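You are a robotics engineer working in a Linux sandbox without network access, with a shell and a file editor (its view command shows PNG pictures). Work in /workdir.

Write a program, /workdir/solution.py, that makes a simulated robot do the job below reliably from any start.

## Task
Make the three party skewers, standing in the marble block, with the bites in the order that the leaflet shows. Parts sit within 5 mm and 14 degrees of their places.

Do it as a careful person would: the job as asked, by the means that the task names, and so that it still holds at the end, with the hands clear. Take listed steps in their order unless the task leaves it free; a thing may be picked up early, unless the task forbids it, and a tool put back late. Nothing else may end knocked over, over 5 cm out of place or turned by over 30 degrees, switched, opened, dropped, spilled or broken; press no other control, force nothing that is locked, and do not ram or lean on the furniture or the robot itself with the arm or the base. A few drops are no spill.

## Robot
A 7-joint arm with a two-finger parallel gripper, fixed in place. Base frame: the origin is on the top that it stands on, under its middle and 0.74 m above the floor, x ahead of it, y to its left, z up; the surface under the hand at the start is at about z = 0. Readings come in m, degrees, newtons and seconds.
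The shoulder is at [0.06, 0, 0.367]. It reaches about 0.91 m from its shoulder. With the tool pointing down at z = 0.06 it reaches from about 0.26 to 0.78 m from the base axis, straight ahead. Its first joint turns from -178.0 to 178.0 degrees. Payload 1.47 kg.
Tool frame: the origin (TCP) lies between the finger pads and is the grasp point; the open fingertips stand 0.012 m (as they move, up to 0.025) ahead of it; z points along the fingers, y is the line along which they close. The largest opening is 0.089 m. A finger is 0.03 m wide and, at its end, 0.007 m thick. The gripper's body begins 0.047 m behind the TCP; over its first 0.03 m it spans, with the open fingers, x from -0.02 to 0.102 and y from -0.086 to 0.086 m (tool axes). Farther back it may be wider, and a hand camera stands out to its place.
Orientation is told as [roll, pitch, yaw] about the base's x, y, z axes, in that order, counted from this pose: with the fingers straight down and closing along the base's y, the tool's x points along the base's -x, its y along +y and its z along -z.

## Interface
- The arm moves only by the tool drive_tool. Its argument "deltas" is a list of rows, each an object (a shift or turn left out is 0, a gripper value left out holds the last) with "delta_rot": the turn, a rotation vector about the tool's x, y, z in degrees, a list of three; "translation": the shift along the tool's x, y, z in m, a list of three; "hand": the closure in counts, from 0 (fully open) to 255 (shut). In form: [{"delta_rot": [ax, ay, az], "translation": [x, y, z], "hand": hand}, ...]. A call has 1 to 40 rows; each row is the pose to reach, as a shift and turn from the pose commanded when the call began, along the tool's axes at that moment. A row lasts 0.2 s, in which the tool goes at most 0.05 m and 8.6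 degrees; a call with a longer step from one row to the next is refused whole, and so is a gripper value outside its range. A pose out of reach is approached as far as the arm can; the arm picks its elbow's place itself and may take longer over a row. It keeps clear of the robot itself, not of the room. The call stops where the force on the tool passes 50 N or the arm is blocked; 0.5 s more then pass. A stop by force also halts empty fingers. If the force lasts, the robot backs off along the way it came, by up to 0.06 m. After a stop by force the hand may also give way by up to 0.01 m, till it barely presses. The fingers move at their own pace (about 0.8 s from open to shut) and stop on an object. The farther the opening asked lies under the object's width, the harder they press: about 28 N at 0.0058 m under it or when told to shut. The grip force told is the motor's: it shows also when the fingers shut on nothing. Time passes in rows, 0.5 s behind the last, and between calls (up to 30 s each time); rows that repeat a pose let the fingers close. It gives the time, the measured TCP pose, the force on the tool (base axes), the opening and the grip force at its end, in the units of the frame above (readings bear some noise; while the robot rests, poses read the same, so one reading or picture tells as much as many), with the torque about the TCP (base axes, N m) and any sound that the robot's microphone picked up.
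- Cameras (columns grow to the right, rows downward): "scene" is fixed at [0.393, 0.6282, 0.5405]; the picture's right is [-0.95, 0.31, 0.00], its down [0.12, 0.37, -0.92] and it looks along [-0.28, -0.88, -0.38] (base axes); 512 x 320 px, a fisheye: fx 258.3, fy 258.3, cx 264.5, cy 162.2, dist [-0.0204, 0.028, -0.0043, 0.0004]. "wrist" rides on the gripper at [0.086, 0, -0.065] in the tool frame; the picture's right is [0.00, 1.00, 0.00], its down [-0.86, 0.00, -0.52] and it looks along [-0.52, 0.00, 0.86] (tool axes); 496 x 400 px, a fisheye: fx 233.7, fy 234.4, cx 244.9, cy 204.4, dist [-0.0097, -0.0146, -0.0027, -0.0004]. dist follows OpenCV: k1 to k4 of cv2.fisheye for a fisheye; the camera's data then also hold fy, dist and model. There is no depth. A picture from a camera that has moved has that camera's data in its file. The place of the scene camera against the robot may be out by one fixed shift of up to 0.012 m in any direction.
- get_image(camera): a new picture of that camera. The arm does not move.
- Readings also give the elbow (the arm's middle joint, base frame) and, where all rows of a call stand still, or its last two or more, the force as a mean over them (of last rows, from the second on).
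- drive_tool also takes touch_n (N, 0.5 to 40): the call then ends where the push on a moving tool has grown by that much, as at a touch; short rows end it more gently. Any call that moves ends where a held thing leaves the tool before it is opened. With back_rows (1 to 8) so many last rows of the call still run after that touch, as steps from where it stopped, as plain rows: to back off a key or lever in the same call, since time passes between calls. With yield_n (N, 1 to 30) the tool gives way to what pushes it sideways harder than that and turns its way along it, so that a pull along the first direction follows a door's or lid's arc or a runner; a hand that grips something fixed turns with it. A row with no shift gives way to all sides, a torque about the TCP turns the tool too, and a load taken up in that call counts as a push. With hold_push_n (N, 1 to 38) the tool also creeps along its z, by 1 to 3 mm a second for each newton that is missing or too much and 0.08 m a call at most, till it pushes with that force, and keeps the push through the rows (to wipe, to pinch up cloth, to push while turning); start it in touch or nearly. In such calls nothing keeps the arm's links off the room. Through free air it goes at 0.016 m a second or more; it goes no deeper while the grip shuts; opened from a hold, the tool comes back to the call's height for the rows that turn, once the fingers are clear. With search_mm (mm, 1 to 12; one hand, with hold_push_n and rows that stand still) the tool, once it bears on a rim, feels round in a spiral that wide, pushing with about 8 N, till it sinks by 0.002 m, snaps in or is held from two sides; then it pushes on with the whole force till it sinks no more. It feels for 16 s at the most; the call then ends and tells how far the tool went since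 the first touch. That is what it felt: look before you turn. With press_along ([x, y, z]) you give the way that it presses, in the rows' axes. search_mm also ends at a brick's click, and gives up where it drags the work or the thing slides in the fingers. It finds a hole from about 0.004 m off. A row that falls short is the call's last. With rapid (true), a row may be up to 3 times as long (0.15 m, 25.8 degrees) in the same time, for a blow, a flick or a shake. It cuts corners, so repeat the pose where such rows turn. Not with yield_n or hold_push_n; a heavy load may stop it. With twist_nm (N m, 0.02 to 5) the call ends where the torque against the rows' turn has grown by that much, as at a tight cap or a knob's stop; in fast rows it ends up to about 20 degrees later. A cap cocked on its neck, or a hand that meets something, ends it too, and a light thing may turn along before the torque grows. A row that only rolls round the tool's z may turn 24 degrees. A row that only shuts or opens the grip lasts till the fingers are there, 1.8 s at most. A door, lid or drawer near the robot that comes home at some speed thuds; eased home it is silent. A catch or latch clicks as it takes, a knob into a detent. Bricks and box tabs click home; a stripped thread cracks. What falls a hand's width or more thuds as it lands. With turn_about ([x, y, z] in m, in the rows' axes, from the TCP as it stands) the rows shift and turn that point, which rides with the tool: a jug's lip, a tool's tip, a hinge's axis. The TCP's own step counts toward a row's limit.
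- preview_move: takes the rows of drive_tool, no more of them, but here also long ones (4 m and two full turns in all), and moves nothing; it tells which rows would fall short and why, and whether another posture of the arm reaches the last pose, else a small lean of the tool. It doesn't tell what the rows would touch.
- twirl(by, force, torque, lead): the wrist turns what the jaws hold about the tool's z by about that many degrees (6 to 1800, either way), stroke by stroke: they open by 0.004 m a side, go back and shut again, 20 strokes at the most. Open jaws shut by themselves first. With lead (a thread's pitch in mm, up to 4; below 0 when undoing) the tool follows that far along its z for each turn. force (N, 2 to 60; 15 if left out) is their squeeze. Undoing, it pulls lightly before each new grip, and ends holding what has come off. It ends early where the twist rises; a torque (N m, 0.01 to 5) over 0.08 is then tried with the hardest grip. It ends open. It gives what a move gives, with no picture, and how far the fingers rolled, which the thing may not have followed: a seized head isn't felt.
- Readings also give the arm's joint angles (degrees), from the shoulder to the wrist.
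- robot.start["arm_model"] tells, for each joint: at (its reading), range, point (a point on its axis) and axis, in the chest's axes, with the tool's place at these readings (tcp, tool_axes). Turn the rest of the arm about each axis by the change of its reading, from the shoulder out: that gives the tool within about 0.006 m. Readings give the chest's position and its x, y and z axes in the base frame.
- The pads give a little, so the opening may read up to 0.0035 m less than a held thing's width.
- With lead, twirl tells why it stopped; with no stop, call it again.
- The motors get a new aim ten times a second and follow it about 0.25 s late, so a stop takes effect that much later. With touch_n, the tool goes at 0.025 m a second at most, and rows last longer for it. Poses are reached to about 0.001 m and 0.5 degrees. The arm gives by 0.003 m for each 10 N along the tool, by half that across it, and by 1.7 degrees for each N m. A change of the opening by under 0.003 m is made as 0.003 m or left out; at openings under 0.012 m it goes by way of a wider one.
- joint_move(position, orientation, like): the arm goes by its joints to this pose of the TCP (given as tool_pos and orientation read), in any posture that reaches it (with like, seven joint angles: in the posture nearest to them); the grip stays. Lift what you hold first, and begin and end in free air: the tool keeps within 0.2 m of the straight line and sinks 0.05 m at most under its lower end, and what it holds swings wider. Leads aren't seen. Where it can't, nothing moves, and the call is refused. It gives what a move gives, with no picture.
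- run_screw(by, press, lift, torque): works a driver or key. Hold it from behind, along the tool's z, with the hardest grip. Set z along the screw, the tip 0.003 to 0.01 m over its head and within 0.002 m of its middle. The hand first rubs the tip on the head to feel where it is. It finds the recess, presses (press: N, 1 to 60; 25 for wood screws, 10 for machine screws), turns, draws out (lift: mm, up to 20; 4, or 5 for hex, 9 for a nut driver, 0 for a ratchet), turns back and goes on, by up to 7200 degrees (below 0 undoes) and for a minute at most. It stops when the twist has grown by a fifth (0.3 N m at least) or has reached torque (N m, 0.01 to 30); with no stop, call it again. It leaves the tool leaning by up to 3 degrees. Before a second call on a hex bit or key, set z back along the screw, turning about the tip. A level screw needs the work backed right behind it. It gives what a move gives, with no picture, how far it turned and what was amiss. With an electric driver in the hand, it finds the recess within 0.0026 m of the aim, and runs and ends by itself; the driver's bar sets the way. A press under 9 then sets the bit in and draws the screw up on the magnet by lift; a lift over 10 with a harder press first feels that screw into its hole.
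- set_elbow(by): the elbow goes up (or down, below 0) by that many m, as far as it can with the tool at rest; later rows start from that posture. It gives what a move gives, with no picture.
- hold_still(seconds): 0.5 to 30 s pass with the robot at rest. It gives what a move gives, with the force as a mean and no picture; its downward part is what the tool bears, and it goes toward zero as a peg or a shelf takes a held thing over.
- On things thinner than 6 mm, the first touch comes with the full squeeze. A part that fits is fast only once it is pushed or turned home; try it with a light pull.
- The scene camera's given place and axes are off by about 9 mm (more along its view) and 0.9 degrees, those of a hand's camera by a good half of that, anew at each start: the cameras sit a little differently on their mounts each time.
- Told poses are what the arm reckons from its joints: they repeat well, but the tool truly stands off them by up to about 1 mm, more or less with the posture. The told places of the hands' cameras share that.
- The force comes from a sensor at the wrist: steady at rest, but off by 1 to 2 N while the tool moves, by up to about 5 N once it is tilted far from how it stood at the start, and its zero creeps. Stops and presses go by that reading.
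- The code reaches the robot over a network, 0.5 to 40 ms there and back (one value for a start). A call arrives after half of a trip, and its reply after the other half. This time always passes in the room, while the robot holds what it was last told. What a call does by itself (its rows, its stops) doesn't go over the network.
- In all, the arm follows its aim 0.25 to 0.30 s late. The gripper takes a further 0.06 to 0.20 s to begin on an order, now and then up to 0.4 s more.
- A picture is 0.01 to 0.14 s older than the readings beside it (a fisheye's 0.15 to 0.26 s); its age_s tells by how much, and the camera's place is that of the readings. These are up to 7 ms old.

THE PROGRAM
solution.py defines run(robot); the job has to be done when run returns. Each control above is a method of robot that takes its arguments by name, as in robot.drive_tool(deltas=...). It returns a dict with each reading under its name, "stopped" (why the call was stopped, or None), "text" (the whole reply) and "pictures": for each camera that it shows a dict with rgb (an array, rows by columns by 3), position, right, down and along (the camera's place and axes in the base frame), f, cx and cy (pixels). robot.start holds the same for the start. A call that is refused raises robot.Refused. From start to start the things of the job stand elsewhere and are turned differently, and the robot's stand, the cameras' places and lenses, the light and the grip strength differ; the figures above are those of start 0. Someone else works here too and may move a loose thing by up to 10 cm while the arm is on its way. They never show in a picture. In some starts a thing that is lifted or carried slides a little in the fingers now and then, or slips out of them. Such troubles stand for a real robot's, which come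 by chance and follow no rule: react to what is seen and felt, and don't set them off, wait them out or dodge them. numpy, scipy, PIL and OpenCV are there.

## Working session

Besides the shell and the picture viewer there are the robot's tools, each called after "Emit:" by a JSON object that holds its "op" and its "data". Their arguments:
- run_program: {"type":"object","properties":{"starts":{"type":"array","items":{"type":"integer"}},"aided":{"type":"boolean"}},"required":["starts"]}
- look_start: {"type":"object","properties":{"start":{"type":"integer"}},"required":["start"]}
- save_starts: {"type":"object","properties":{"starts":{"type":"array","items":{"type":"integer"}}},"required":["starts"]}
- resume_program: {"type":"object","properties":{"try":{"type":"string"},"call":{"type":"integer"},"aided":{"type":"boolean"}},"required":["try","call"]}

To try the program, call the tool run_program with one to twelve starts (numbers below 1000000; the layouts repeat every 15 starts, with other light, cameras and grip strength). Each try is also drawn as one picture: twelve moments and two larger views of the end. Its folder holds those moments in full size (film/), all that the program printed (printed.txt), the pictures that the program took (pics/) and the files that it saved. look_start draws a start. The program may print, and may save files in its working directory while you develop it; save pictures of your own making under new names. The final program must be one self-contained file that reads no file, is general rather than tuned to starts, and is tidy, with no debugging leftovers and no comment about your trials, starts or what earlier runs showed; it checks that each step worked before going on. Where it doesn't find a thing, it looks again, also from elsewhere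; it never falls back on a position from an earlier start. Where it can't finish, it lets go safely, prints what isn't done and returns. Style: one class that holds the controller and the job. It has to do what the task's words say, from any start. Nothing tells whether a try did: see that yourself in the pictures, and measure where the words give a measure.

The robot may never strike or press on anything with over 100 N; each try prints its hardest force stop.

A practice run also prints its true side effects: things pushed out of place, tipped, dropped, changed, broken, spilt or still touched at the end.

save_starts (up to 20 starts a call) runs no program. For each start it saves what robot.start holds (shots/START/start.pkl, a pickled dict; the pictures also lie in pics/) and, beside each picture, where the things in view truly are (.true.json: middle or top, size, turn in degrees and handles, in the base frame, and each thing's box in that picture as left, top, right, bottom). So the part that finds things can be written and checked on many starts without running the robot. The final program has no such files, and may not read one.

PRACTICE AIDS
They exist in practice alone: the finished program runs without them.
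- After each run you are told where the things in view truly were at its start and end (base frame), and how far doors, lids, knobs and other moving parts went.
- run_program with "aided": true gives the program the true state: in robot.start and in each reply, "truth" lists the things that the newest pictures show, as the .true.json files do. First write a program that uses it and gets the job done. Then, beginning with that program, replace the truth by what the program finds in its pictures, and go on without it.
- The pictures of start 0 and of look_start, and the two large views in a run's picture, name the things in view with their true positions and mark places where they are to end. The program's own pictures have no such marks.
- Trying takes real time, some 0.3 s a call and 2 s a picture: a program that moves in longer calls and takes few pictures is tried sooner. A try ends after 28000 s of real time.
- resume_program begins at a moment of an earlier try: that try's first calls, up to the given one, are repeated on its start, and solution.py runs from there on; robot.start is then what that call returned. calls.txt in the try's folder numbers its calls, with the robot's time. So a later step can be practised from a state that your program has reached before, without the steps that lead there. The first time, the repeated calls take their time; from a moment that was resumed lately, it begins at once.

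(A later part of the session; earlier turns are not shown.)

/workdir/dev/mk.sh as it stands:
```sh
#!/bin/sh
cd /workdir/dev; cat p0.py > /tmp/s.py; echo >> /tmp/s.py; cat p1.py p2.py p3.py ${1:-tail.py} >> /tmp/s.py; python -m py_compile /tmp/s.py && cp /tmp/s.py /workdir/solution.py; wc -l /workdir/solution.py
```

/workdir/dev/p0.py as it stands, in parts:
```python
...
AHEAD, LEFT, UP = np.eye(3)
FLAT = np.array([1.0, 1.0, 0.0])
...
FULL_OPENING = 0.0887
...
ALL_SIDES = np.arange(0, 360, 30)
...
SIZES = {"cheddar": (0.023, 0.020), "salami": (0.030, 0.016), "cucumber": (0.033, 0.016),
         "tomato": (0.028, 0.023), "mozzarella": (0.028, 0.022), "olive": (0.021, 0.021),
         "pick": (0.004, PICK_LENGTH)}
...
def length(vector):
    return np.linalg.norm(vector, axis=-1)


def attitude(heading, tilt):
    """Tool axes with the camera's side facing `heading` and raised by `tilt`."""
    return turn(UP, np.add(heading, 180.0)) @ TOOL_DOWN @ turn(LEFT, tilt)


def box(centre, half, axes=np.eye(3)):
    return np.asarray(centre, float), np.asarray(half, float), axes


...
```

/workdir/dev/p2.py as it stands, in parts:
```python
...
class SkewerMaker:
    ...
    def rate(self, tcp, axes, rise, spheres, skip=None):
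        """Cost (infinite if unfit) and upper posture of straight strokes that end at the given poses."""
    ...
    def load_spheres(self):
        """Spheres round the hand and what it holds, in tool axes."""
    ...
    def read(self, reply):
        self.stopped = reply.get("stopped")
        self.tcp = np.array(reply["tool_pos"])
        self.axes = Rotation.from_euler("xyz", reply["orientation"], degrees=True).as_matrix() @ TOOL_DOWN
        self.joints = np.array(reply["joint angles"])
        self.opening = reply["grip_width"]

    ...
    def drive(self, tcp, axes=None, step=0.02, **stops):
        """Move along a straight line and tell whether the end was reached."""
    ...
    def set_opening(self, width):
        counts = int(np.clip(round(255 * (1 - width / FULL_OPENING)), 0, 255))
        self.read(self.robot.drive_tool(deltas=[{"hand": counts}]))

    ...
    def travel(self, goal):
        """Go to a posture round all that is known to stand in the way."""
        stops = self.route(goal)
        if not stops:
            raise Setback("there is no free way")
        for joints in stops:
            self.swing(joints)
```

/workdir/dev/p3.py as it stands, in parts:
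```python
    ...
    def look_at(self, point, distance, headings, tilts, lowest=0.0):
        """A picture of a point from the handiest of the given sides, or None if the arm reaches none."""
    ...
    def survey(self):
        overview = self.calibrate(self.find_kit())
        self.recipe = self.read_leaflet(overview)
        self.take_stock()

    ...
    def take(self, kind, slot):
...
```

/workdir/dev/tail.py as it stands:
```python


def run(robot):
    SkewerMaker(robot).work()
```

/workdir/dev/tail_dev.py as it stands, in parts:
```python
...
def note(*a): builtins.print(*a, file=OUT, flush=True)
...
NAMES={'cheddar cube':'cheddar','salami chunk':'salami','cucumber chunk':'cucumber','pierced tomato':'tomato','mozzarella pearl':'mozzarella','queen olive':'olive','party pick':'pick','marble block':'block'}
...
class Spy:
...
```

```bash
cd /workdir/dev; cat > x_drop.py <<'EOF'

class Dropper(Logged):
    def work(self):
        self.survey(); self.note_bites=lambda *a:None; self.search=lambda *a:None
        rng=np.random.default_rng(int(abs(self.tcp[0])*1e5)); known=[(t.kind,t.centre) for t in self.loose]
        for kind in ['pick']*3+['olive','tomato','mozzarella']*2+['cucumber','salami','cheddar']*2:
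            try:
                self.take(kind,1); h=self.held; home=h.centre*FLAT; known=[k for k in known if length(k[1]-h.centre)>0.01]
                for _ in range(20):
                    p=home+(self.block.centre-home)*rng.uniform(0.1,0.9)+rng.uniform(-.04,.04,3)*FLAT+UP*(rng.uniform(0.08,0.2)+0.1*(kind=='pick'))
                    axes=attitude(ALL_SIDES,h.tilt); cost,J=self.rate(np.tile(p,(12,1)),axes,np.zeros(3),self.load_spheres()); cost+=np.abs(J-self.joints).max(1)/100
                    if cost.min()<5: break
                self.travel(J[cost.argmin()]); d=self.block.centre-home; d=d/length(d)*rng.uniform(0,0.02)+UP*0.004
                c=int(255*(1-(SIZES[kind][0]+0.008)/FULL_OPENING)); self.held=None
                self.read(self.robot.drive_tool(deltas=[dict(translation=(self.aim_axes.T@d*k).tolist(),hand=c) for k in range(1,5)])); self.aim,self.aim_axes=self.tcp,self.axes; rel=self.tcp.copy()
                self.read(self.robot.hold_still(seconds=3))
                v=self.look_at(rel*FLAT,0.36,ALL_SIDES,(20,10),0.25); self.log[-1].update(tag='wide',kind=kind)
                T=[t for t in v.truth if NAMES.get(t['name'])==kind and all(length(k[1]-t['centre'])>0.008 for k in known if k[0]==kind)]
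                note('DROP',kind,'from',rel,[(t['centre'],t['tilt'],t['yaw'],round(float(length((t['centre']-rel)*FLAT)),3)) for t in T])
                for t in T:
                    c=np.array(t['centre']); known.append((kind,c)); self.keep_out.append(box(c,[.016,.016,.016]) if kind!='pick' else box(c,[.05,.05,.008] if t['tilt']>45 else [.01,.01,.07]))
                    h0=rng.uniform(0,360)
                    for hs,ts in((ALL_SIDES,(25,15,35)),(h0+np.array([0,-30,30]),(-10,0)),(h0+120+np.array([0,-30,30]),(-10,0))):
                        if self.look_at(c,0.2,hs,ts): self.log[-1].update(tag='close',kind=kind,at=c)
            except Setback as e:
                note('SETBACK',e); self.held=None; self.drive(self.aim*FLAT+UP*0.25); self.set_opening(0.05)
def run(robot):
    m=Dropper(Spy(robot)); m.log=[]
    try: m.work()
    except Exception: note(traceback.format_exc()); raise
    finally: pickle.dump(m.log, open('log.pkl','wb'))
EOF
cat tail_dev.py x_drop.py > /tmp/t.py; ./mk.sh /tmp/t.py
```

```text
1188 /workdir/solution.py
```

Emit:
{"op": "run_program", "data": {"starts": [1,7,13,21], "aided": true}}

```text
start 1: the program ran to its end; ended at 502 s after 356 calls; force stops 0; side effects: none; picture: runs/019_start1/film.png
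truly, at the start (base frame, m): marble block middle [0.276, -0.136, 0.016], turned -106.0 degrees; party pick middle [0.369, 0.192, 0.074], turned -85.0 degrees; cucumber chunk middle [0.204, 0.119, 0.012], turned -85.0 degrees; mozzarella pearl middle [0.237, -0.424, 0.015], turned -93.0 degrees; pierced tomato middle [0.234, -0.49, 0.016], turned -93.0 degrees; queen olive middle [0.241, -0.358, 0.015], turned -93.0 degrees; party pick middle [0.374, 0.132, 0.074], turned -85.0 degrees; salami chunk middle [0.21, 0.053, 0.012], turned -85.0 degrees; cheddar cube middle [0.199, 0.184, 0.014], turned -85.0 degrees; cucumber chunk middle [0.294, 0.06, 0.012], turned -85.0 degrees; pierced tomato middle [0.331, -0.363, 0.016], turned -93.0 degrees; party pick middle [0.378, 0.072, 0.074], turned -85.0 degrees; cheddar cube middle [0.289, 0.125, 0.014], turned -85.0 degrees; salami chunk middle [0.284, 0.191, 0.012], turned -85.0 degrees; mozzarella pearl middle [0.323, -0.495, 0.015], turned -93.0 degrees; queen olive middle [0.327, -0.429, 0.015], turned -93.0 degrees
truly, at the end (base frame, m): marble block middle [0.276, -0.136, 0.016], turned -106.0 degrees; party pick middle [0.325, 0.144, 0.074], turned -53.0 degrees; cucumber chunk middle [0.204, 0.119, 0.012], turned -85.0 degrees; mozzarella pearl middle [0.454, -0.338, 0.013], turned -175.0 degrees; pierced tomato middle [0.193, -0.383, 0.016], turned 163.0 degrees; queen olive middle [0.16, -0.061, 0.01], turned 120.0 degrees; party pick middle [0.321, -0.057, 0.102], turned -118.0 degrees; salami chunk middle [0.212, 0.093, 0.018], turned 16.0 degrees; cheddar cube middle [0.199, 0.184, 0.014], turned -85.0 degrees; cucumber chunk middle [0.265, -0.116, 0.04], turned -135.0 degrees; pierced tomato middle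 [0.28, -0.378, 0.016], turned -94.0 degrees; party pick middle [0.418, -0.051, 0.012], turned 174.0 degrees; cheddar cube middle [0.289, 0.125, 0.014], turned -85.0 degrees; salami chunk middle [0.241, 0.082, 0.012], turned -64.0 degrees; mozzarella pearl middle [0.16, -0.391, 0.017], turned 48.0 degrees; queen olive middle [0.38, -0.269, 0.01], turned -147.0 degrees

start 7: the program ran to its end; ended at 540 s after 383 calls; force stops 0; side effects: none; picture: runs/019_start7/film.png
truly, at the start (base frame, m): marble block middle [0.422, -0.053, 0.016], turned -43.0 degrees; party pick middle [0.295, 0.265, 0.074], turned -43.0 degrees; cucumber chunk middle [0.222, 0.1, 0.012], turned -43.0 degrees; mozzarella pearl middle [0.609, -0.247, 0.015], turned -45.0 degrees; pierced tomato middle [0.655, -0.293, 0.016], turned -45.0 degrees; queen olive middle [0.562, -0.2, 0.015], turned -45.0 degrees; party pick middle [0.338, 0.224, 0.074], turned -43.0 degrees; salami chunk middle [0.27, 0.055, 0.012], turned -43.0 degrees; cheddar cube middle [0.174, 0.146, 0.014], turned -43.0 degrees; cucumber chunk middle [0.328, 0.117, 0.012], turned -43.0 degrees; pierced tomato middle [0.626, -0.136, 0.016], turned -45.0 degrees; party pick middle [0.382, 0.183, 0.074], turned -43.0 degrees; cheddar cube middle [0.28, 0.162, 0.014], turned -43.0 degrees; salami chunk middle [0.232, 0.207, 0.012], turned -43.0 degrees; mozzarella pearl middle [0.719, -0.23, 0.015], turned -45.0 degrees; queen olive middle [0.672, -0.183, 0.015], turned -45.0 degrees
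truly, at the end (base frame, m):

start 13: the program ran to its end; ended at 378 s after 284 calls; force stops 0; side effects: none; picture: runs/019_start13/film.png
truly, at the start (base frame, m): marble block middle [0.251, 0.359, 0.016], turned -87.0 degrees; party pick middle [0.374, 0.683, 0.074], turned -88.0 degrees; cucumber chunk middle [0.207, 0.617, 0.012], turned -88.0 degrees; mozzarella pearl middle [0.241, 0.082, 0.015], turned -81.0 degrees; pierced tomato middle [0.251, 0.017, 0.016], turned -81.0 degrees; queen olive middle [0.23, 0.147, 0.015], turned -81.0 degrees; party pick middle [0.377, 0.623, 0.074], turned -88.0 degrees; salami chunk middle [0.21, 0.551, 0.012], turned -88.0 degrees; cheddar cube middle [0.204, 0.683, 0.014], turned -88.0 degrees; cucumber chunk middle [0.295, 0.554, 0.012], turned -88.0 degrees; pierced tomato middle [0.319, 0.162, 0.016], turned -81.0 degrees; party pick middle [0.379, 0.564, 0.074], turned -88.0 degrees; cheddar cube middle [0.292, 0.62, 0.014], turned -88.0 degrees; salami chunk middle [0.289, 0.686, 0.012], turned -88.0 degrees; mozzarella pearl middle [0.34, 0.031, 0.015], turned -81.0 degrees; queen olive middle [0.329, 0.096, 0.015], turned -81.0 degrees
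truly, at the end (base frame, m):

start 21: the program crashed; ended at 63 s after 47 calls; force stops 0; side effects: none; picture: runs/019_start21/film.png
truly, at the start (base frame, m): marble block middle [0.456, 0.28, 0.016], turned -7.0 degrees; party pick middle [0.142, 0.394, 0.074], turned 2.0 degrees; cucumber chunk middle [0.206, 0.225, 0.012], turned 2.0 degrees; mozzarella pearl middle [0.701, 0.24, 0.015], turned -3.0 degrees; pierced tomato middle [0.767, 0.237, 0.016], turned -3.0 degrees; queen olive middle [0.635, 0.244, 0.015], turned -3.0 degrees; party pick middle [0.201, 0.395, 0.074], turned 2.0 degrees; salami chunk middle [0.272, 0.227, 0.012], turned 2.0 degrees; cheddar cube middle [0.14, 0.224, 0.014], turned 2.0 degrees; cucumber chunk middle [0.27, 0.312, 0.012], turned 2.0 degrees; pierced tomato middle [0.64, 0.334, 0.016], turned -3.0 degrees; party pick middle [0.261, 0.397, 0.074], turned 2.0 degrees; cheddar cube middle [0.204, 0.31, 0.014], turned 2.0 degrees; salami chunk middle [0.138, 0.309, 0.012], turned 2.0 degrees; mozzarella pearl middle [0.772, 0.327, 0.015], turned -3.0 degrees; queen olive middle [0.706, 0.33, 0.015], turned -3.0 degrees
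truly, at the end (base frame, m): marble block middle [0.456, 0.28, 0.016], turned -7.0 degrees; party pick middle [0.142, 0.394, 0.074], turned 2.0 degrees; cucumber chunk middle [0.206, 0.225, 0.012], turned 2.0 degrees; mozzarella pearl middle [0.701, 0.24, 0.015], turned -3.0 degrees; pierced tomato middle [0.767, 0.237, 0.016], turned -3.0 degrees; queen olive middle [0.635, 0.244, 0.015], turned -3.0 degrees; party pick middle [0.201, 0.395, 0.074], turned 2.0 degrees; salami chunk middle [0.272, 0.227, 0.012], turned 2.0 degrees; cheddar cube middle [0.14, 0.224, 0.014], turned 2.0 degrees; cucumber chunk middle [0.27, 0.312, 0.012], turned 2.0 degrees; pierced tomato middle [0.64, 0.334, 0.016], turned -3.0 degrees; party pick middle [0.261, 0.397, 0.074], turned 2.0 degrees; cheddar cube middle [0.204, 0.31, 0.014], turned 2.0 degrees; salami chunk middle [0.138, 0.309, 0.012], turned 2.0 degrees; mozzarella pearl middle [0.772, 0.327, 0.015], turned -3.0 degrees; queen olive middle [0.706, 0.33, 0.015], turned -3.0 degrees
Traceback (most recent call last):
  File "solution.py", line 1186, in run
    try: m.work()
         ~~~~~~^^
  File "solution.py", line 1161, in work
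    self.survey(); self.note_bites=lambda *a:None; self.search=lambda *a:None
    ~~~~~~~~~~~^^
  File "solution.py", line 897, in survey
    self.take_stock()
    ~~~~~~~~~~~~~~~^^
  File "solution.py", line 882, in take_stock
    raise Setback("the picks' holder is not in sight")
<run_path>.Setback: the picks' holder is not in sight
```

```bash
cd /workdir/dev && ls && wc -l p0.py p1.py p2.py p3.py tail.py tail_dev.py && cat mk.sh && cat p0.py
```

```text
a1.py
a2.py
base.py
cal0.npy
cal1.py
cam.py
col1.py
ds.py
e1.py
e2.py
e3.py
e4.py
kin.py
m1.py
m2.py
mk.sh
mont.py
old
p0.py
p1.py
p2.py
p3.py
pack.py
t_bite.py
t_block.py
t_cal.py
t_chk.py
t_chk2.py
t_col.py
t_col2.py
t_det.py
t_leaf0.py
t_leaf1.py
t_leaf2.py
t_near.py
t_near2.py
t_pk.py
t_pk2.py
t_pk3.py
t_pl.py
t_plan.py
t_show.py
t_tray.py
tail.py
tail_dev.py
tr.py
vv.py
x_drop.py
  106 p0.py
  318 p1.py
  305 p2.py
  366 p3.py
    4 tail.py
   61 tail_dev.py
 1160 total
#!/bin/sh
cd /workdir/dev; cat p0.py > /tmp/s.py; echo >> /tmp/s.py; cat p1.py p2.py p3.py ${1:-tail.py} >> /tmp/s.py; python -m py_compile /tmp/s.py && cp /tmp/s.py /workdir/solution.py; wc -l /workdir/solution.py
from itertools import product
from types import SimpleNamespace as Record

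import cv2
import numpy as np
from scipy.ndimage import map_coordinates
from scipy.optimize import least_squares
from scipy.sparse.csgraph import dijkstra
from scipy.spatial.transform import Rotation

AHEAD, LEFT, UP = np.eye(3)
FLAT = np.array([1.0, 1.0, 0.0])
TOOL_DOWN = np.diag([-1.0, 1.0, -1.0])
FULL_OPENING = 0.0887
FINGERTIP = 0.025
FINGER_HALF_WIDTH = 0.015
PALM = -0.047
CAMERA_IN_TOOL = np.array([0.086, 0.0, -0.065])
CAMERA_SIGHT = np.array([-0.516, 0.0, 0.857])
SURVEY_HEIGHT = 0.33
ALL_SIDES = np.arange(0, 360, 30)

TRAY_HALF = np.array([0.11, 0.14, 0.0])
TRAY_FLOOR, TRAY_RIM = 0.004, 0.011
TRAY_TINT = np.array([-0.23, -0.31])
HOLDER_HALF = np.array([0.085, 0.015, 0.0])
HOLDER_TOP, HOLDER_PITCH = 0.018, 0.06
BLOCK_HALF = np.array([0.105, 0.0375, 0.016])
BLOCK_TOP = 0.032
HOLE_PITCH, HOLE_RADIUS, HOLE_FLOOR = 0.0702, 0.0064, 0.008
PICK_LENGTH, GUARD_TOP = 0.14, 0.04
PICK_TIP = HOLE_FLOOR + PICK_LENGTH
SIZES = {"cheddar": (0.023, 0.020), "salami": (0.030, 0.016), "cucumber": (0.033, 0.016),
         "tomato": (0.028, 0.023), "mozzarella": (0.028, 0.022), "olive": (0.021, 0.021),
         "pick": (0.004, PICK_LENGTH)}
SQUEEZES = {"cheddar": 0.0205, "salami": 0.0267, "cucumber": 0.0292, "tomato": 0.0229, "mozzarella": 0.0227,
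            "olive": 0.0169, "pick": 0.0}
ROUND = ("tomato", "mozzarella", "olive")
BORES = {"cheddar": 0.0065, "salami": 0.0075, "cucumber": 0.0075, "tomato": 0.008, "mozzarella": 0.008, "olive": 0.008}
COLOURS = {"cheddar": (20, 1.65, 0.1), "salami": (3, 0.72, 0.15), "cucumber": (93, 1.0, 0.66),
           "tomato": (2, 1.35, 0.1), "mozzarella": (41, 0.5, 1.35), "olive": (68, 0.28, 0.15)}
LEAFLET_HALF = np.array([0.21, 0.15, 0.0])
LEAFLET_SLOPE = 60.5
DRAWN_SCALE, DRAWN_SLANT = 0.4, 0.1
PRINTED = {"cheddar": (0.63, 0.36, 0.18), "salami": (0.38, 0.18, 0.17), "cucumber": (0.22, 0.26, 0.18),
           "tomato": (0.6, 0.19, 0.17), "mozzarella": (0.74, 0.72, 0.67), "olive": (0.37, 0.35, 0.19)}
ORDERS = list(product(PRINTED, repeat=4))
BITE_TILTS = {30: 0, 38: 1, 20: 3, -30: 4, -20: 5, 10: 6, -38: 6, 0: 7, -10: 7, 50: 7, 60: 8, 70: 10}
PICK_TILTS = {0: 0, 10: 0.5, 20: 1.5, -10: 1.5, 30: 2.5, -20: 3, -35: 6, 60: 8, 70: 10}
PROBES = [(0, 0), (1, 0), (-1, 0), (0, 1), (0, -1), (1, 1), (-1, -1), (1, -1), (-1, 1), (2, 0), (-2, 0)]
ATTEMPTS = 9


def turn(axis, degrees):
    cross = np.cross(np.eye(3), axis)
    angle = np.radians(degrees)[..., None, None]
    return np.eye(3) + np.sin(angle) * cross + (1 - np.cos(angle)) * (cross @ cross)


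def compass(heading):
    return turn(UP, heading) @ AHEAD


def heading_of(vector):
    return np.degrees(np.arctan2(vector[..., 1], vector[..., 0]))


def wrap(degrees, period=360.0):
    return (degrees + period / 2) % period - period / 2


def length(vector):
    return np.linalg.norm(vector, axis=-1)


def attitude(heading, tilt):
    """Tool axes with the camera's side facing `heading` and raised by `tilt`."""
    return turn(UP, np.add(heading, 180.0)) @ TOOL_DOWN @ turn(LEFT, tilt)


def box(centre, half, axes=np.eye(3)):
    return np.asarray(centre, float), np.asarray(half, float), axes


def distance_from(boxes, points):
    """How far each point lies outside the nearest box; negative inside."""
    least = np.full(points.shape[:-1], np.inf)
    for centre, half, axes in boxes:
        beyond = np.abs((points - centre) @ axes) - half
        least = np.minimum(least, length(np.maximum(beyond, 0)) + np.minimum(beyond.max(-1), 0))
    return least


def hand_spheres(opening):
    """Spheres (x, y, z, radius) that cover the hand and wrist, in tool axes."""
    side = [(x, opening / 2 + 0.004, z, 0.0045) for x in (-0.011, 0, 0.011) for z in (0.021, 0.011)]
    side += [(x, opening / 2 + 0.008, z, 0.008) for x in (-0.008, 0.008) for z in (-0.001, -0.015)]
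    side += [(x, opening / 2 + 0.022, z, 0.011) for x in (-0.005, 0.005) for z in (-0.025, -0.04)]
    side += [(x, y, -0.06, 0.013) for x in (-0.01, 0.01) for y in (0.008, 0.024, 0.04)]
    side += [(0, opening / 2 + 0.033, -0.06, 0.01), (0, 0.027, -0.085, 0.029), (0, 0.018, -0.115, 0.035),
             (-0.046, 0.012, -0.092, 0.017), (-0.046, 0.012, -0.114, 0.017)]
    middle = [(0, 0, -0.085, 0.029), (0.05, 0, -0.118, 0.009), (0.067, 0, -0.104, 0.009), (0.089, 0, -0.081, 0.023)]
    middle += [(0, 0, z, 0.044) for z in (-0.15, -0.19, -0.23, -0.255)]
    return np.array(side + [(x, -y, z, r) for x, y, z, r in side] + middle)
```

```bash
cd /workdir/dev && cat p1.py
```

```text
# Pictures

def project(view, points):
    local = (points - view.eye) @ view.axes
    radius = length(local[..., :2]) + 1e-9
    angle = np.arctan2(radius, local[..., 2])
    bent = angle * np.polyval(view.lens, np.minimum(angle, 1.3) ** 2)
    return local[..., :2] * (bent / radius)[..., None] * view.focus + view.middle


def make_view(picture, mount, hand):
    """A picture with its camera's place, put right by `mount`, and a mask of what the spheres of `hand` leave free."""
    told = Rotation.from_matrix(np.array([picture["right"], picture["down"], picture["along"]]).T)
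    view = Record(eye=picture["position"] + told.apply(mount[:3]), axes=(told * Rotation.from_rotvec(mount[3:])).as_matrix(),
                  focus=np.array([picture["f"], picture["fy"]]), middle=np.array([picture["cx"], picture["cy"]]),
                  lens=[*picture["dist"][::-1], 1], rgb=np.float32(picture["rgb"]))
    height, width = view.rgb.shape[:2]
    view.free = np.zeros((height, width), np.float32)
    cv2.circle(view.free, (width // 2, height // 2), width // 2 - 10, 1, -1)
    view.free[height * 7 // 8:] = 0
    for pixel, sphere in zip(project(view, hand[:, :3]), hand):
        cv2.circle(view.free, np.int32(pixel).tolist(), int(2 + view.focus[0] * sphere[3] / length(sphere[:3] - view.eye)), 0, -1)
    view.edges = [edge_map(view.rgb, blur) for blur in (1.3, 0.5)]
    return view


def edge_map(rgb, blur):
    """Products of the picture's slopes, at twice its size, from which the contrast across any line follows."""
    grey = rgb.mean(2)
    vivid = cv2.resize(2 * rgb - grey[..., None], None, fx=2, fy=2, interpolation=cv2.INTER_CUBIC)
    vivid = cv2.GaussianBlur(vivid, (0, 0), 2 * blur)
    right, down = (cv2.Scharr(vivid, -1, dx, 1 - dx) * (0.5 + blur) / 16 for dx in (1, 0))
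    light = cv2.resize(cv2.GaussianBlur(grey, (0, 0), 4), None, fx=2, fy=2) + 30
    return np.dstack([(right ** 2).sum(2), (down ** 2).sum(2), (right * down).sum(2)]) / light[..., None] ** 2


def sample(image, pixels):
    flat = np.float32(pixels).reshape(-1, pixels.shape[-2], 2)
    return cv2.remap(image, flat, None, cv2.INTER_LINEAR).reshape(pixels.shape[:-1] + image.shape[2:])


def tint(rgb):
    """Redness, yellowness and brightness on scales that the light only shifts."""
    red, green, blue = np.moveaxis(np.log(rgb + 4), -1, 0)
    return np.stack([red - green, green - blue, green], -1)


def patch(centre, axes, half, step):
    """A grid of points on the plane of the first two axes."""
    across, along = (np.arange(-round(h / step), round(h / step) + 1) * step for h in half)
    return centre + across[None, :, None] * axes[:, 0] + along[:, None, None] * axes[:, 1]


def circle(radius, height=0.0, count=24):
    return compass(np.arange(count) * 360 / count) * radius + UP * height


def shape(kind):
    """The convex parts of a thing as points, and its sharp rims with the way each faces, in its own axes."""
    corners = np.array([[1, 1, 0], [-1, 1, 0], [-1, -1, 0], [1, -1, 0]])
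    if kind == "block":
        top = corners * BLOCK_HALF + UP * BLOCK_TOP
        holes = [(circle(HOLE_RADIUS, BLOCK_TOP) + AHEAD * HOLE_PITCH * slot, UP) for slot in (-1, 0, 1)]
        return [np.vstack([top, top * FLAT])], [(top, UP)] + holes
    if kind == "tray":
        return [corners * TRAY_HALF + UP * TRAY_RIM], []
    if kind == "holder":
        top = corners * HOLDER_HALF + UP * HOLDER_TOP
        return [np.vstack([top, top * FLAT + UP * TRAY_FLOOR])], [(top, UP)]
    if kind == "leaflet":
        return [(corners + LEFT) * LEAFLET_HALF @ turn(AHEAD, LEAFLET_SLOPE).T], []
    if kind == "pick":
        guard = GUARD_TOP - PICK_LENGTH / 2
        parts = [(0.002, guard, 0.06), (0.009, guard - 0.002, guard), (0.006, -0.056, guard)]
        return [np.vstack([circle(radius, low), circle(radius, high)]) for radius, low, high in parts], []
    radius, half = np.array(SIZES[kind]) / 2
    if kind in ROUND:
        levels = np.sin(np.linspace(-1.1, 1.1, 9))
        rings = [circle(radius * np.sqrt(1 - level ** 2), half * level / levels[-1]) for level in levels]
    else:
        rings = [(corners * radius if kind == "cheddar" else circle(radius)) + UP * z for z in (-half, half)]
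    bore = BORES[kind] / 2
    rims = [(circle(bore, half), UP), (circle(bore, -half), -UP)] + ([] if kind in ROUND else [(rings[0], -UP), (rings[1], UP)])
    return [np.vstack(rings)], rims


def outline(view, thing):
    """Points along the edges that a thing shows, and the pixel and the way across the edge at each."""
    parts, rims = shape(thing.kind)
    loops = []
    for part in parts:
        points = thing.centre + part @ thing.frame.T
        local = (points - view.eye) @ view.axes
        loops.append(points[cv2.convexHull(np.float32(local[:, :2] / np.maximum(local[:, 2:], 0.01)), returnPoints=False)[:, 0]])
    for rim, facing in rims:
        points = thing.centre + rim @ thing.frame.T
        sight = view.eye - points.mean(0)
        if sight @ thing.frame @ facing > 0.15 * length(sight):
            loops.append(points)
    points, ahead = [], []
    for loop in loops:
        loop = np.vstack([loop, loop[:1]])
        run = np.r_[0, np.cumsum(length(np.diff(project(view, loop), axis=0)))]
        stations = np.linspace(0, run[-1], int(np.clip(run[-1] / 2, 12, 90)), endpoint=False)
        for found, shift in ((points, 0), (ahead, 0.2)):
            found.append(np.stack([np.interp(stations + shift, run, column) for column in loop.T], 1))
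    points = np.vstack(points)
    pixels = project(view, points)
    across = (project(view, np.vstack(ahead)) - pixels) @ [[0, 1], [-1, 0]]
    shown = sample(view.free, pixels) > 0.5
    return points[shown], pixels[shown], (across / (length(across)[:, None] + 1e-9))[shown]


def clarity(edges, pixels, across):
    """From 0 to 1, how clear an edge runs through each pixel at right angles to `across`."""
    xx, yy, xy = np.moveaxis(sample(edges, 2 * pixels + 0.5), -1, 0)
    cos, sin = np.moveaxis(np.float32(across), -1, 0)
    power = np.abs(xx * cos ** 2 + yy * sin ** 2 + 2 * xy * cos * sin)
    contrast = np.maximum(np.sqrt(power) - 1.5 * np.sqrt(np.abs(xx + yy - power)) - 0.01, 0)
    return contrast / (contrast + 0.06)


def fit(views, thing, leeway, pull=0.01):
    """The thing, shifted and turned within the rows of `leeway` to where its edges match the pictures best."""
    random, leeway = np.random.default_rng(0), np.array(leeway)
    found = Record(**{**vars(thing), "support": 0.0})
    leaders = np.zeros((1, len(leeway)))
    for spread, count, sharp, kept in ((1, 2500, 0, 10), (0.2, 800, 0, 3), (0.1, 500, 1, 1), (0.03, 300, 1, 1)):
        tries = np.resize(leaders, (count, len(leeway))) + spread * random.uniform(-1, 1, (count, len(leeway)))
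        marks = []
        for view in views:
            points, pixels, across = outline(view, found)
            if len(points) > 10:
                nudges = leeway[:, None, :3] + np.cross(leeway[:, None, 3:], points - found.centre)
                effect = 100 * (project(view, points + 0.01 * nudges) - pixels)
                marks.append(clarity(view.edges[sharp], pixels + np.tensordot(tries - leaders[0], effect, 1), across))
        if not marks:
            break
        support = np.hstack(marks).mean(1)
        ranks = np.argsort(pull * (tries ** 2).sum(1) - support)
        leaders, found.support = tries[ranks[:kept]], support[ranks[0]]
        found.centre = thing.centre + leaders[0] @ leeway[:, :3]
        found.frame = Rotation.from_rotvec(leaders[0] @ leeway[:, 3:]).as_matrix() @ thing.frame
    return found


def on_table(reach, swing=0.0, rise=0.0):
    """Leeway for a thing that may have been shifted over the table and turned on it."""
    rows = np.diag([reach, reach, rise, 0, 0, np.radians(swing)])
    return rows[rows.any(1)]


def find_block(view, around, reach):
    """The marble block: an oblong that is paler in colour than the table along both its sides."""
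    step, guesses = 0.003, []
    grid = patch(around * FLAT + UP * BLOCK_TOP, np.eye(3), (reach + 0.11,) * 2, step)
    pixels = project(view, grid)
    free, colour = sample(view.free, pixels), tint(sample(view.rgb, pixels))
    warmth = colour[..., :2].sum(2)
    veins = np.minimum(np.abs(colour[..., 2] - cv2.blur(colour[..., 2], (5, 5))), 0.1)
    offsets = patch(np.zeros(3), np.eye(3), (0.13, 0.13), step)
    for heading in range(0, 180, 5):
        along, across, _ = np.moveaxis(offsets @ turn(UP, heading), -1, 0)
        means = []
        for image, region in ((warmth, (np.abs(along) < 0.1) & (np.abs(across) < 0.034)),
                              (warmth, (np.abs(along) < 0.09) & (np.abs(across - 0.06) < 0.018)),
                              (warmth, (np.abs(along) < 0.09) & (np.abs(across + 0.06) < 0.018)),
                              (veins, (np.abs(along) < 0.1) & (np.abs(across) < 0.034))):
            seen = cv2.filter2D(free, -1, np.float32(region / region.sum()), borderType=cv2.BORDER_CONSTANT)
            total = cv2.filter2D(free * image, -1, np.float32(region / region.sum()), borderType=cv2.BORDER_CONSTANT)
            means.append(np.where(seen > 0.5, total / (seen + 1e-6), np.nan))
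        score = np.nan_to_num(np.minimum(means[1], means[2]) - means[0] + 2 * means[3], nan=-1)
        guesses.append((score.max(), heading, grid.reshape(-1, 3)[score.argmax()] * FLAT))
    _, heading, centre = max(guesses, key=lambda guess: guess[0])
    block = Record(kind="block", centre=centre, frame=turn(UP, heading))
    return fit([view], fit([view], block, on_table(0.03, 5)), on_table(0.008, 3, 0.012))


def solve_mount(views, sightings):
    """The camera's true place on the hand and the block's on the table, and how far each sighting is off them, in pixels."""
    marks = patch(UP * BLOCK_TOP, np.eye(3), (0.09, 0.03), 0.03).reshape(-1, 3)[::2]
    seen = np.array([project(view, block.centre + marks @ block.frame.T) for view, block in zip(views, sightings)])

    def misses(guess):
        points = guess[6:9] * FLAT + marks @ turn(UP, guess[8]).T
        return np.array([project(mounted(view, guess[:6]), points) for view in views]) - seen

    middling = sightings[len(sightings) // 2]
    guess = np.r_[np.zeros(6), middling.centre[:2], heading_of(middling.frame[:, 0])]
    for scale in (8, 1):
        guess = least_squares(lambda x: np.r_[misses(x).ravel(), x[:3] / 0.02, x[3:6] / 0.04], guess,
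                              loss="cauchy", f_scale=scale, x_scale="jac").x
    return guess[:6], Record(kind="block", centre=guess[6:9] * FLAT, frame=turn(UP, guess[8])), length(misses(guess)).mean(1)


def mounted(view, mount):
    return Record(**{**vars(view), "eye": view.eye + view.axes @ mount[:3], "axes": view.axes @ Rotation.from_rotvec(mount[3:]).as_matrix()})




def read_recipe(view, leaflet):
    """How badly each order of four bites fits each skewer in the leaflet's drawing of the finished block."""
    step, face = 0.0005, leaflet.frame @ turn(AHEAD, LEAFLET_SLOPE)
    pixels = project(view, patch(leaflet.centre + face @ (LEAFLET_HALF * LEFT), face, LEAFLET_HALF[:2], step))
    free, ink = sample(view.free, pixels), sample(view.rgb, pixels)
    ink /= cv2.blur(cv2.morphologyEx(cv2.blur(ink, (9, 9)), cv2.MORPH_CLOSE, np.ones((101, 101))), (41, 41)) + 1
    right, up, _ = np.moveaxis(patch(np.zeros(3), np.eye(3), (0.05, 0.05), step), -1, 0)
    up = up + DRAWN_SLANT * right
    drawn = (np.abs(right) < 0.044) & (np.abs(up) < 0.011)
    around = (np.abs(right) < 0.05) & (np.abs(up) < 0.016) & ~drawn
    stacks = (np.abs(wrap(right, DRAWN_SCALE * HOLE_PITCH)) < 0.004) & (np.abs(right) < 0.04) & (np.abs(up - 0.027) < 0.015)
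    dark, vivid = np.clip(1 - ink.max(2), 0, 0.7), np.ptp(ink, axis=2)
    means = [cv2.filter2D(image * free, -1, np.float32(region / region.sum()), borderType=cv2.BORDER_CONSTANT)
             for image, region in ((dark, drawn), (dark, around), (vivid, stacks), (1, stacks | drawn))]
    score = (means[0] - means[1] + means[2]) * (means[3] > 0.99)
    row, column = np.unravel_index(score.argmax(), score.shape)
    heights = DRAWN_SCALE * np.array([[SIZES[kind][1] for kind in order] for order in ORDERS]) + 0.0004
    levels = (heights.cumsum(1)[..., None] - heights[..., None] * [0.35, 0.5, 0.65]).reshape(len(ORDERS), -1)
    printed = np.repeat([[PRINTED[kind] for kind in order] for order in ORDERS], 3, 1)
    ink, costs = cv2.blur(ink, (11, 1)), []
    for offset in np.array([-1, 0, 1]) * DRAWN_SCALE * HOLE_PITCH:
        rows = row + (0.0112 + levels - DRAWN_SLANT * offset) / step + np.arange(-2, 3)[:, None, None]
        seen = sample(ink, np.stack([np.full_like(rows, column + offset / step), rows], -1))
        costs.append(length(np.sqrt(seen) - np.sqrt(printed)).mean(2).min(0))
    return np.array(costs) if score.max() > 0.55 else None


def best_recipe(costs):
    """The three orders that fit best and use every kind of bite twice, and by how much they beat the next."""
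    fits = []
    for picks in product(*costs.argsort(1)[:, :25]):
        orders = [ORDERS[k] for k in picks]
        if sorted(sum(orders, ())) == sorted(2 * list(PRINTED)):
            fits.append((costs[range(3), picks].sum(), orders))
    fits = sorted(fits) + [(costs.min(1).sum() + 0.1, None)] * 2
    return fits[0][1], fits[1][0] - fits[0][0]


def find_trays(view, block):
    """The trays near the block, oblongs bluer than the table round it, and their colour, which serves as white."""
    step, trays = 0.006, []
    grid = patch(block.centre * FLAT + UP * TRAY_RIM, np.eye(3), (0.55, 0.55), step)
    pixels = project(view, grid)
    free, colour = sample(view.free, pixels), tint(sample(view.rgb, pixels))
    beside = (np.abs((grid - block.centre) @ block.frame) < BLOCK_HALF + [0.03, 0.08, 1]).all(2)
    colour -= np.median(colour[beside & (free > 0.5)], 0)
    blue = free * (np.clip(2.2 - length(colour[..., :2] - TRAY_TINT) / 0.1, 0, 1) * (colour[..., 2] > -0.5) - 0.4)
    offsets, scores = patch(np.zeros(3), np.eye(3), (0.21, 0.21), step), []
    for heading in range(0, 180, 6):
        beyond = (np.abs(offsets @ turn(UP, heading)) - TRAY_HALF)[..., :2].max(2)
        inside, ring = beyond < 0, (beyond > 0) & (beyond < 0.025)
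        scores.append(cv2.filter2D(blue, -1, np.float32(inside / inside.sum() - ring / ring.sum()), borderType=cv2.BORDER_CONSTANT))
    scores = np.array(scores)
    for _ in range(2):
        heading, row, column = np.unravel_index(scores.argmax(), scores.shape)
        tray = Record(kind="tray", centre=grid[row, column] * FLAT, frame=turn(UP, 6 * heading))
        tray = fit([view], fit([view], tray, on_table(0.02, 5)), on_table(0.006, 2))
        inner = project(view, patch(tray.centre, tray.frame, TRAY_HALF[:2] * 0.9, 0.01))
        tray.colour = np.median(tint(sample(view.rgb, inner))[sample(view.free, inner) > 0.5], 0)
        if scores.max() > 0.35 and tray.support > 0.5:
            trays.append(tray)
        scores[:, length(grid - tray.centre) < 0.25] = -1
    return trays


def colour_misfit(view, centre, white):
    """For each kind of bite, how unlike it the spot round `centre` is in hue, depth of colour and paleness."""
    spot = project(view, centre + np.vstack([circle(radius) for radius in (0.005, 0.007, 0.009)]))
    ring = project(view, centre + circle(0.028))
    light = np.median(sample(view.rgb, ring)[:, 1]) + 4
    red, green, blue = ((sample(view.rgb, spot) + 4) / light / np.exp([white[0], 0, -white[1]])).T ** 2.2
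    chroma = np.array([np.percentile(red - green, 65), np.percentile(green - blue, 65)])
    seen = np.array([heading_of(chroma), np.log(length(chroma) + 0.01), np.median(blue)])
    return {kind: length((seen - [hue, np.log(depth), pale]) / [8, 0.3, 0.25]) for kind, (hue, depth, pale) in COLOURS.items()}


def find_spots(view, reach):
    """Places on the table where something of a bite's size differs in colour from all that is round it."""
    step, sight = 0.002, view.axes[:, 2]
    grid = patch(view.eye + sight * (0.016 - view.eye[2]) / sight[2], np.eye(3), (reach, reach), step)
    pixels = project(view, grid)
    free, colour = sample(view.free, pixels), tint(sample(view.rgb, pixels)) * np.float32([2, 2, 0.8])
    free *= length(grid - view.eye) < 1.6 * view.eye[2]
    inner, outer = cv2.GaussianBlur(colour, (0, 0), 0.005 / step), cv2.GaussianBlur(colour, (0, 0), 0.003 / step)
    contrast = np.sort([length(inner - np.roll(outer, np.int32(np.round(shift[:2] / step)), (0, 1))) for shift in circle(0.024, count=10)], 0)[1]
    contrast = cv2.GaussianBlur(contrast, (0, 0), 1.5) * cv2.erode(free, np.ones((9, 9)))
    peaks = (contrast > 0.13) & (contrast == cv2.dilate(contrast, np.ones((15, 15))))
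    return grid[peaks]


def rod_support(views, starts, ends):
    """From 0 to 1, how clearly the pictures show a thin rod along each of many lines."""
    total, count = 0.0, 0.0
    points = starts[:, None] + (ends - starts)[:, None] * np.linspace(0, 1, 14)[:, None]
    for view in views:
        side = np.cross(ends - starts, starts - view.eye)[:, None]
        side = side / length(side)[..., None] * (0.003 + 0.006 * length(points - view.eye))[..., None]
        pixels = [project(view, points + side * k) for k in (-1, 0, 1)]
        left, middle, right = (tint(sample(view.rgb, spot)) * [1.5, 1.5, 1] for spot in pixels)
        ridge = np.sqrt(np.maximum(((middle - left) * (middle - right)).sum(2), 0))
        ridge = np.maximum(ridge - length(left - right) / 3 - 0.04, 0)
        shown = sample(view.free, pixels[1]) * (length(pixels[1][:, -1] - pixels[1][:, 0]) > 15)[:, None]
        total, count = total + (shown * ridge / (ridge + 0.08)).sum(1), count + shown.sum(1)
    return total / np.maximum(count, 10)


def find_holder(views, trays):
    """The picks' holder: the brownest strip that runs across a tray."""
    guesses = []
    for view, tray in product(views, trays):
        grid = patch(tray.centre + UP * HOLDER_TOP, tray.frame, (HOLDER_HALF[0], TRAY_HALF[1] - 0.02), 0.002)
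        pixels = project(view, grid)
        brown = sample(view.free, pixels) * (tint(sample(view.rgb, pixels)) - tray.colour)[..., :2].min(2).clip(0, 0.4)
        strips = np.convolve(brown.mean(1), np.ones(15) / 15, "same")
        guesses.append((strips.max(), grid[strips.argmax()].mean(0) * FLAT, tray.frame))
    _, centre, frame = max(guesses, key=lambda guess: guess[0])
    return fit(views, Record(kind="holder", centre=centre, frame=frame), on_table(0.012, 3))
```

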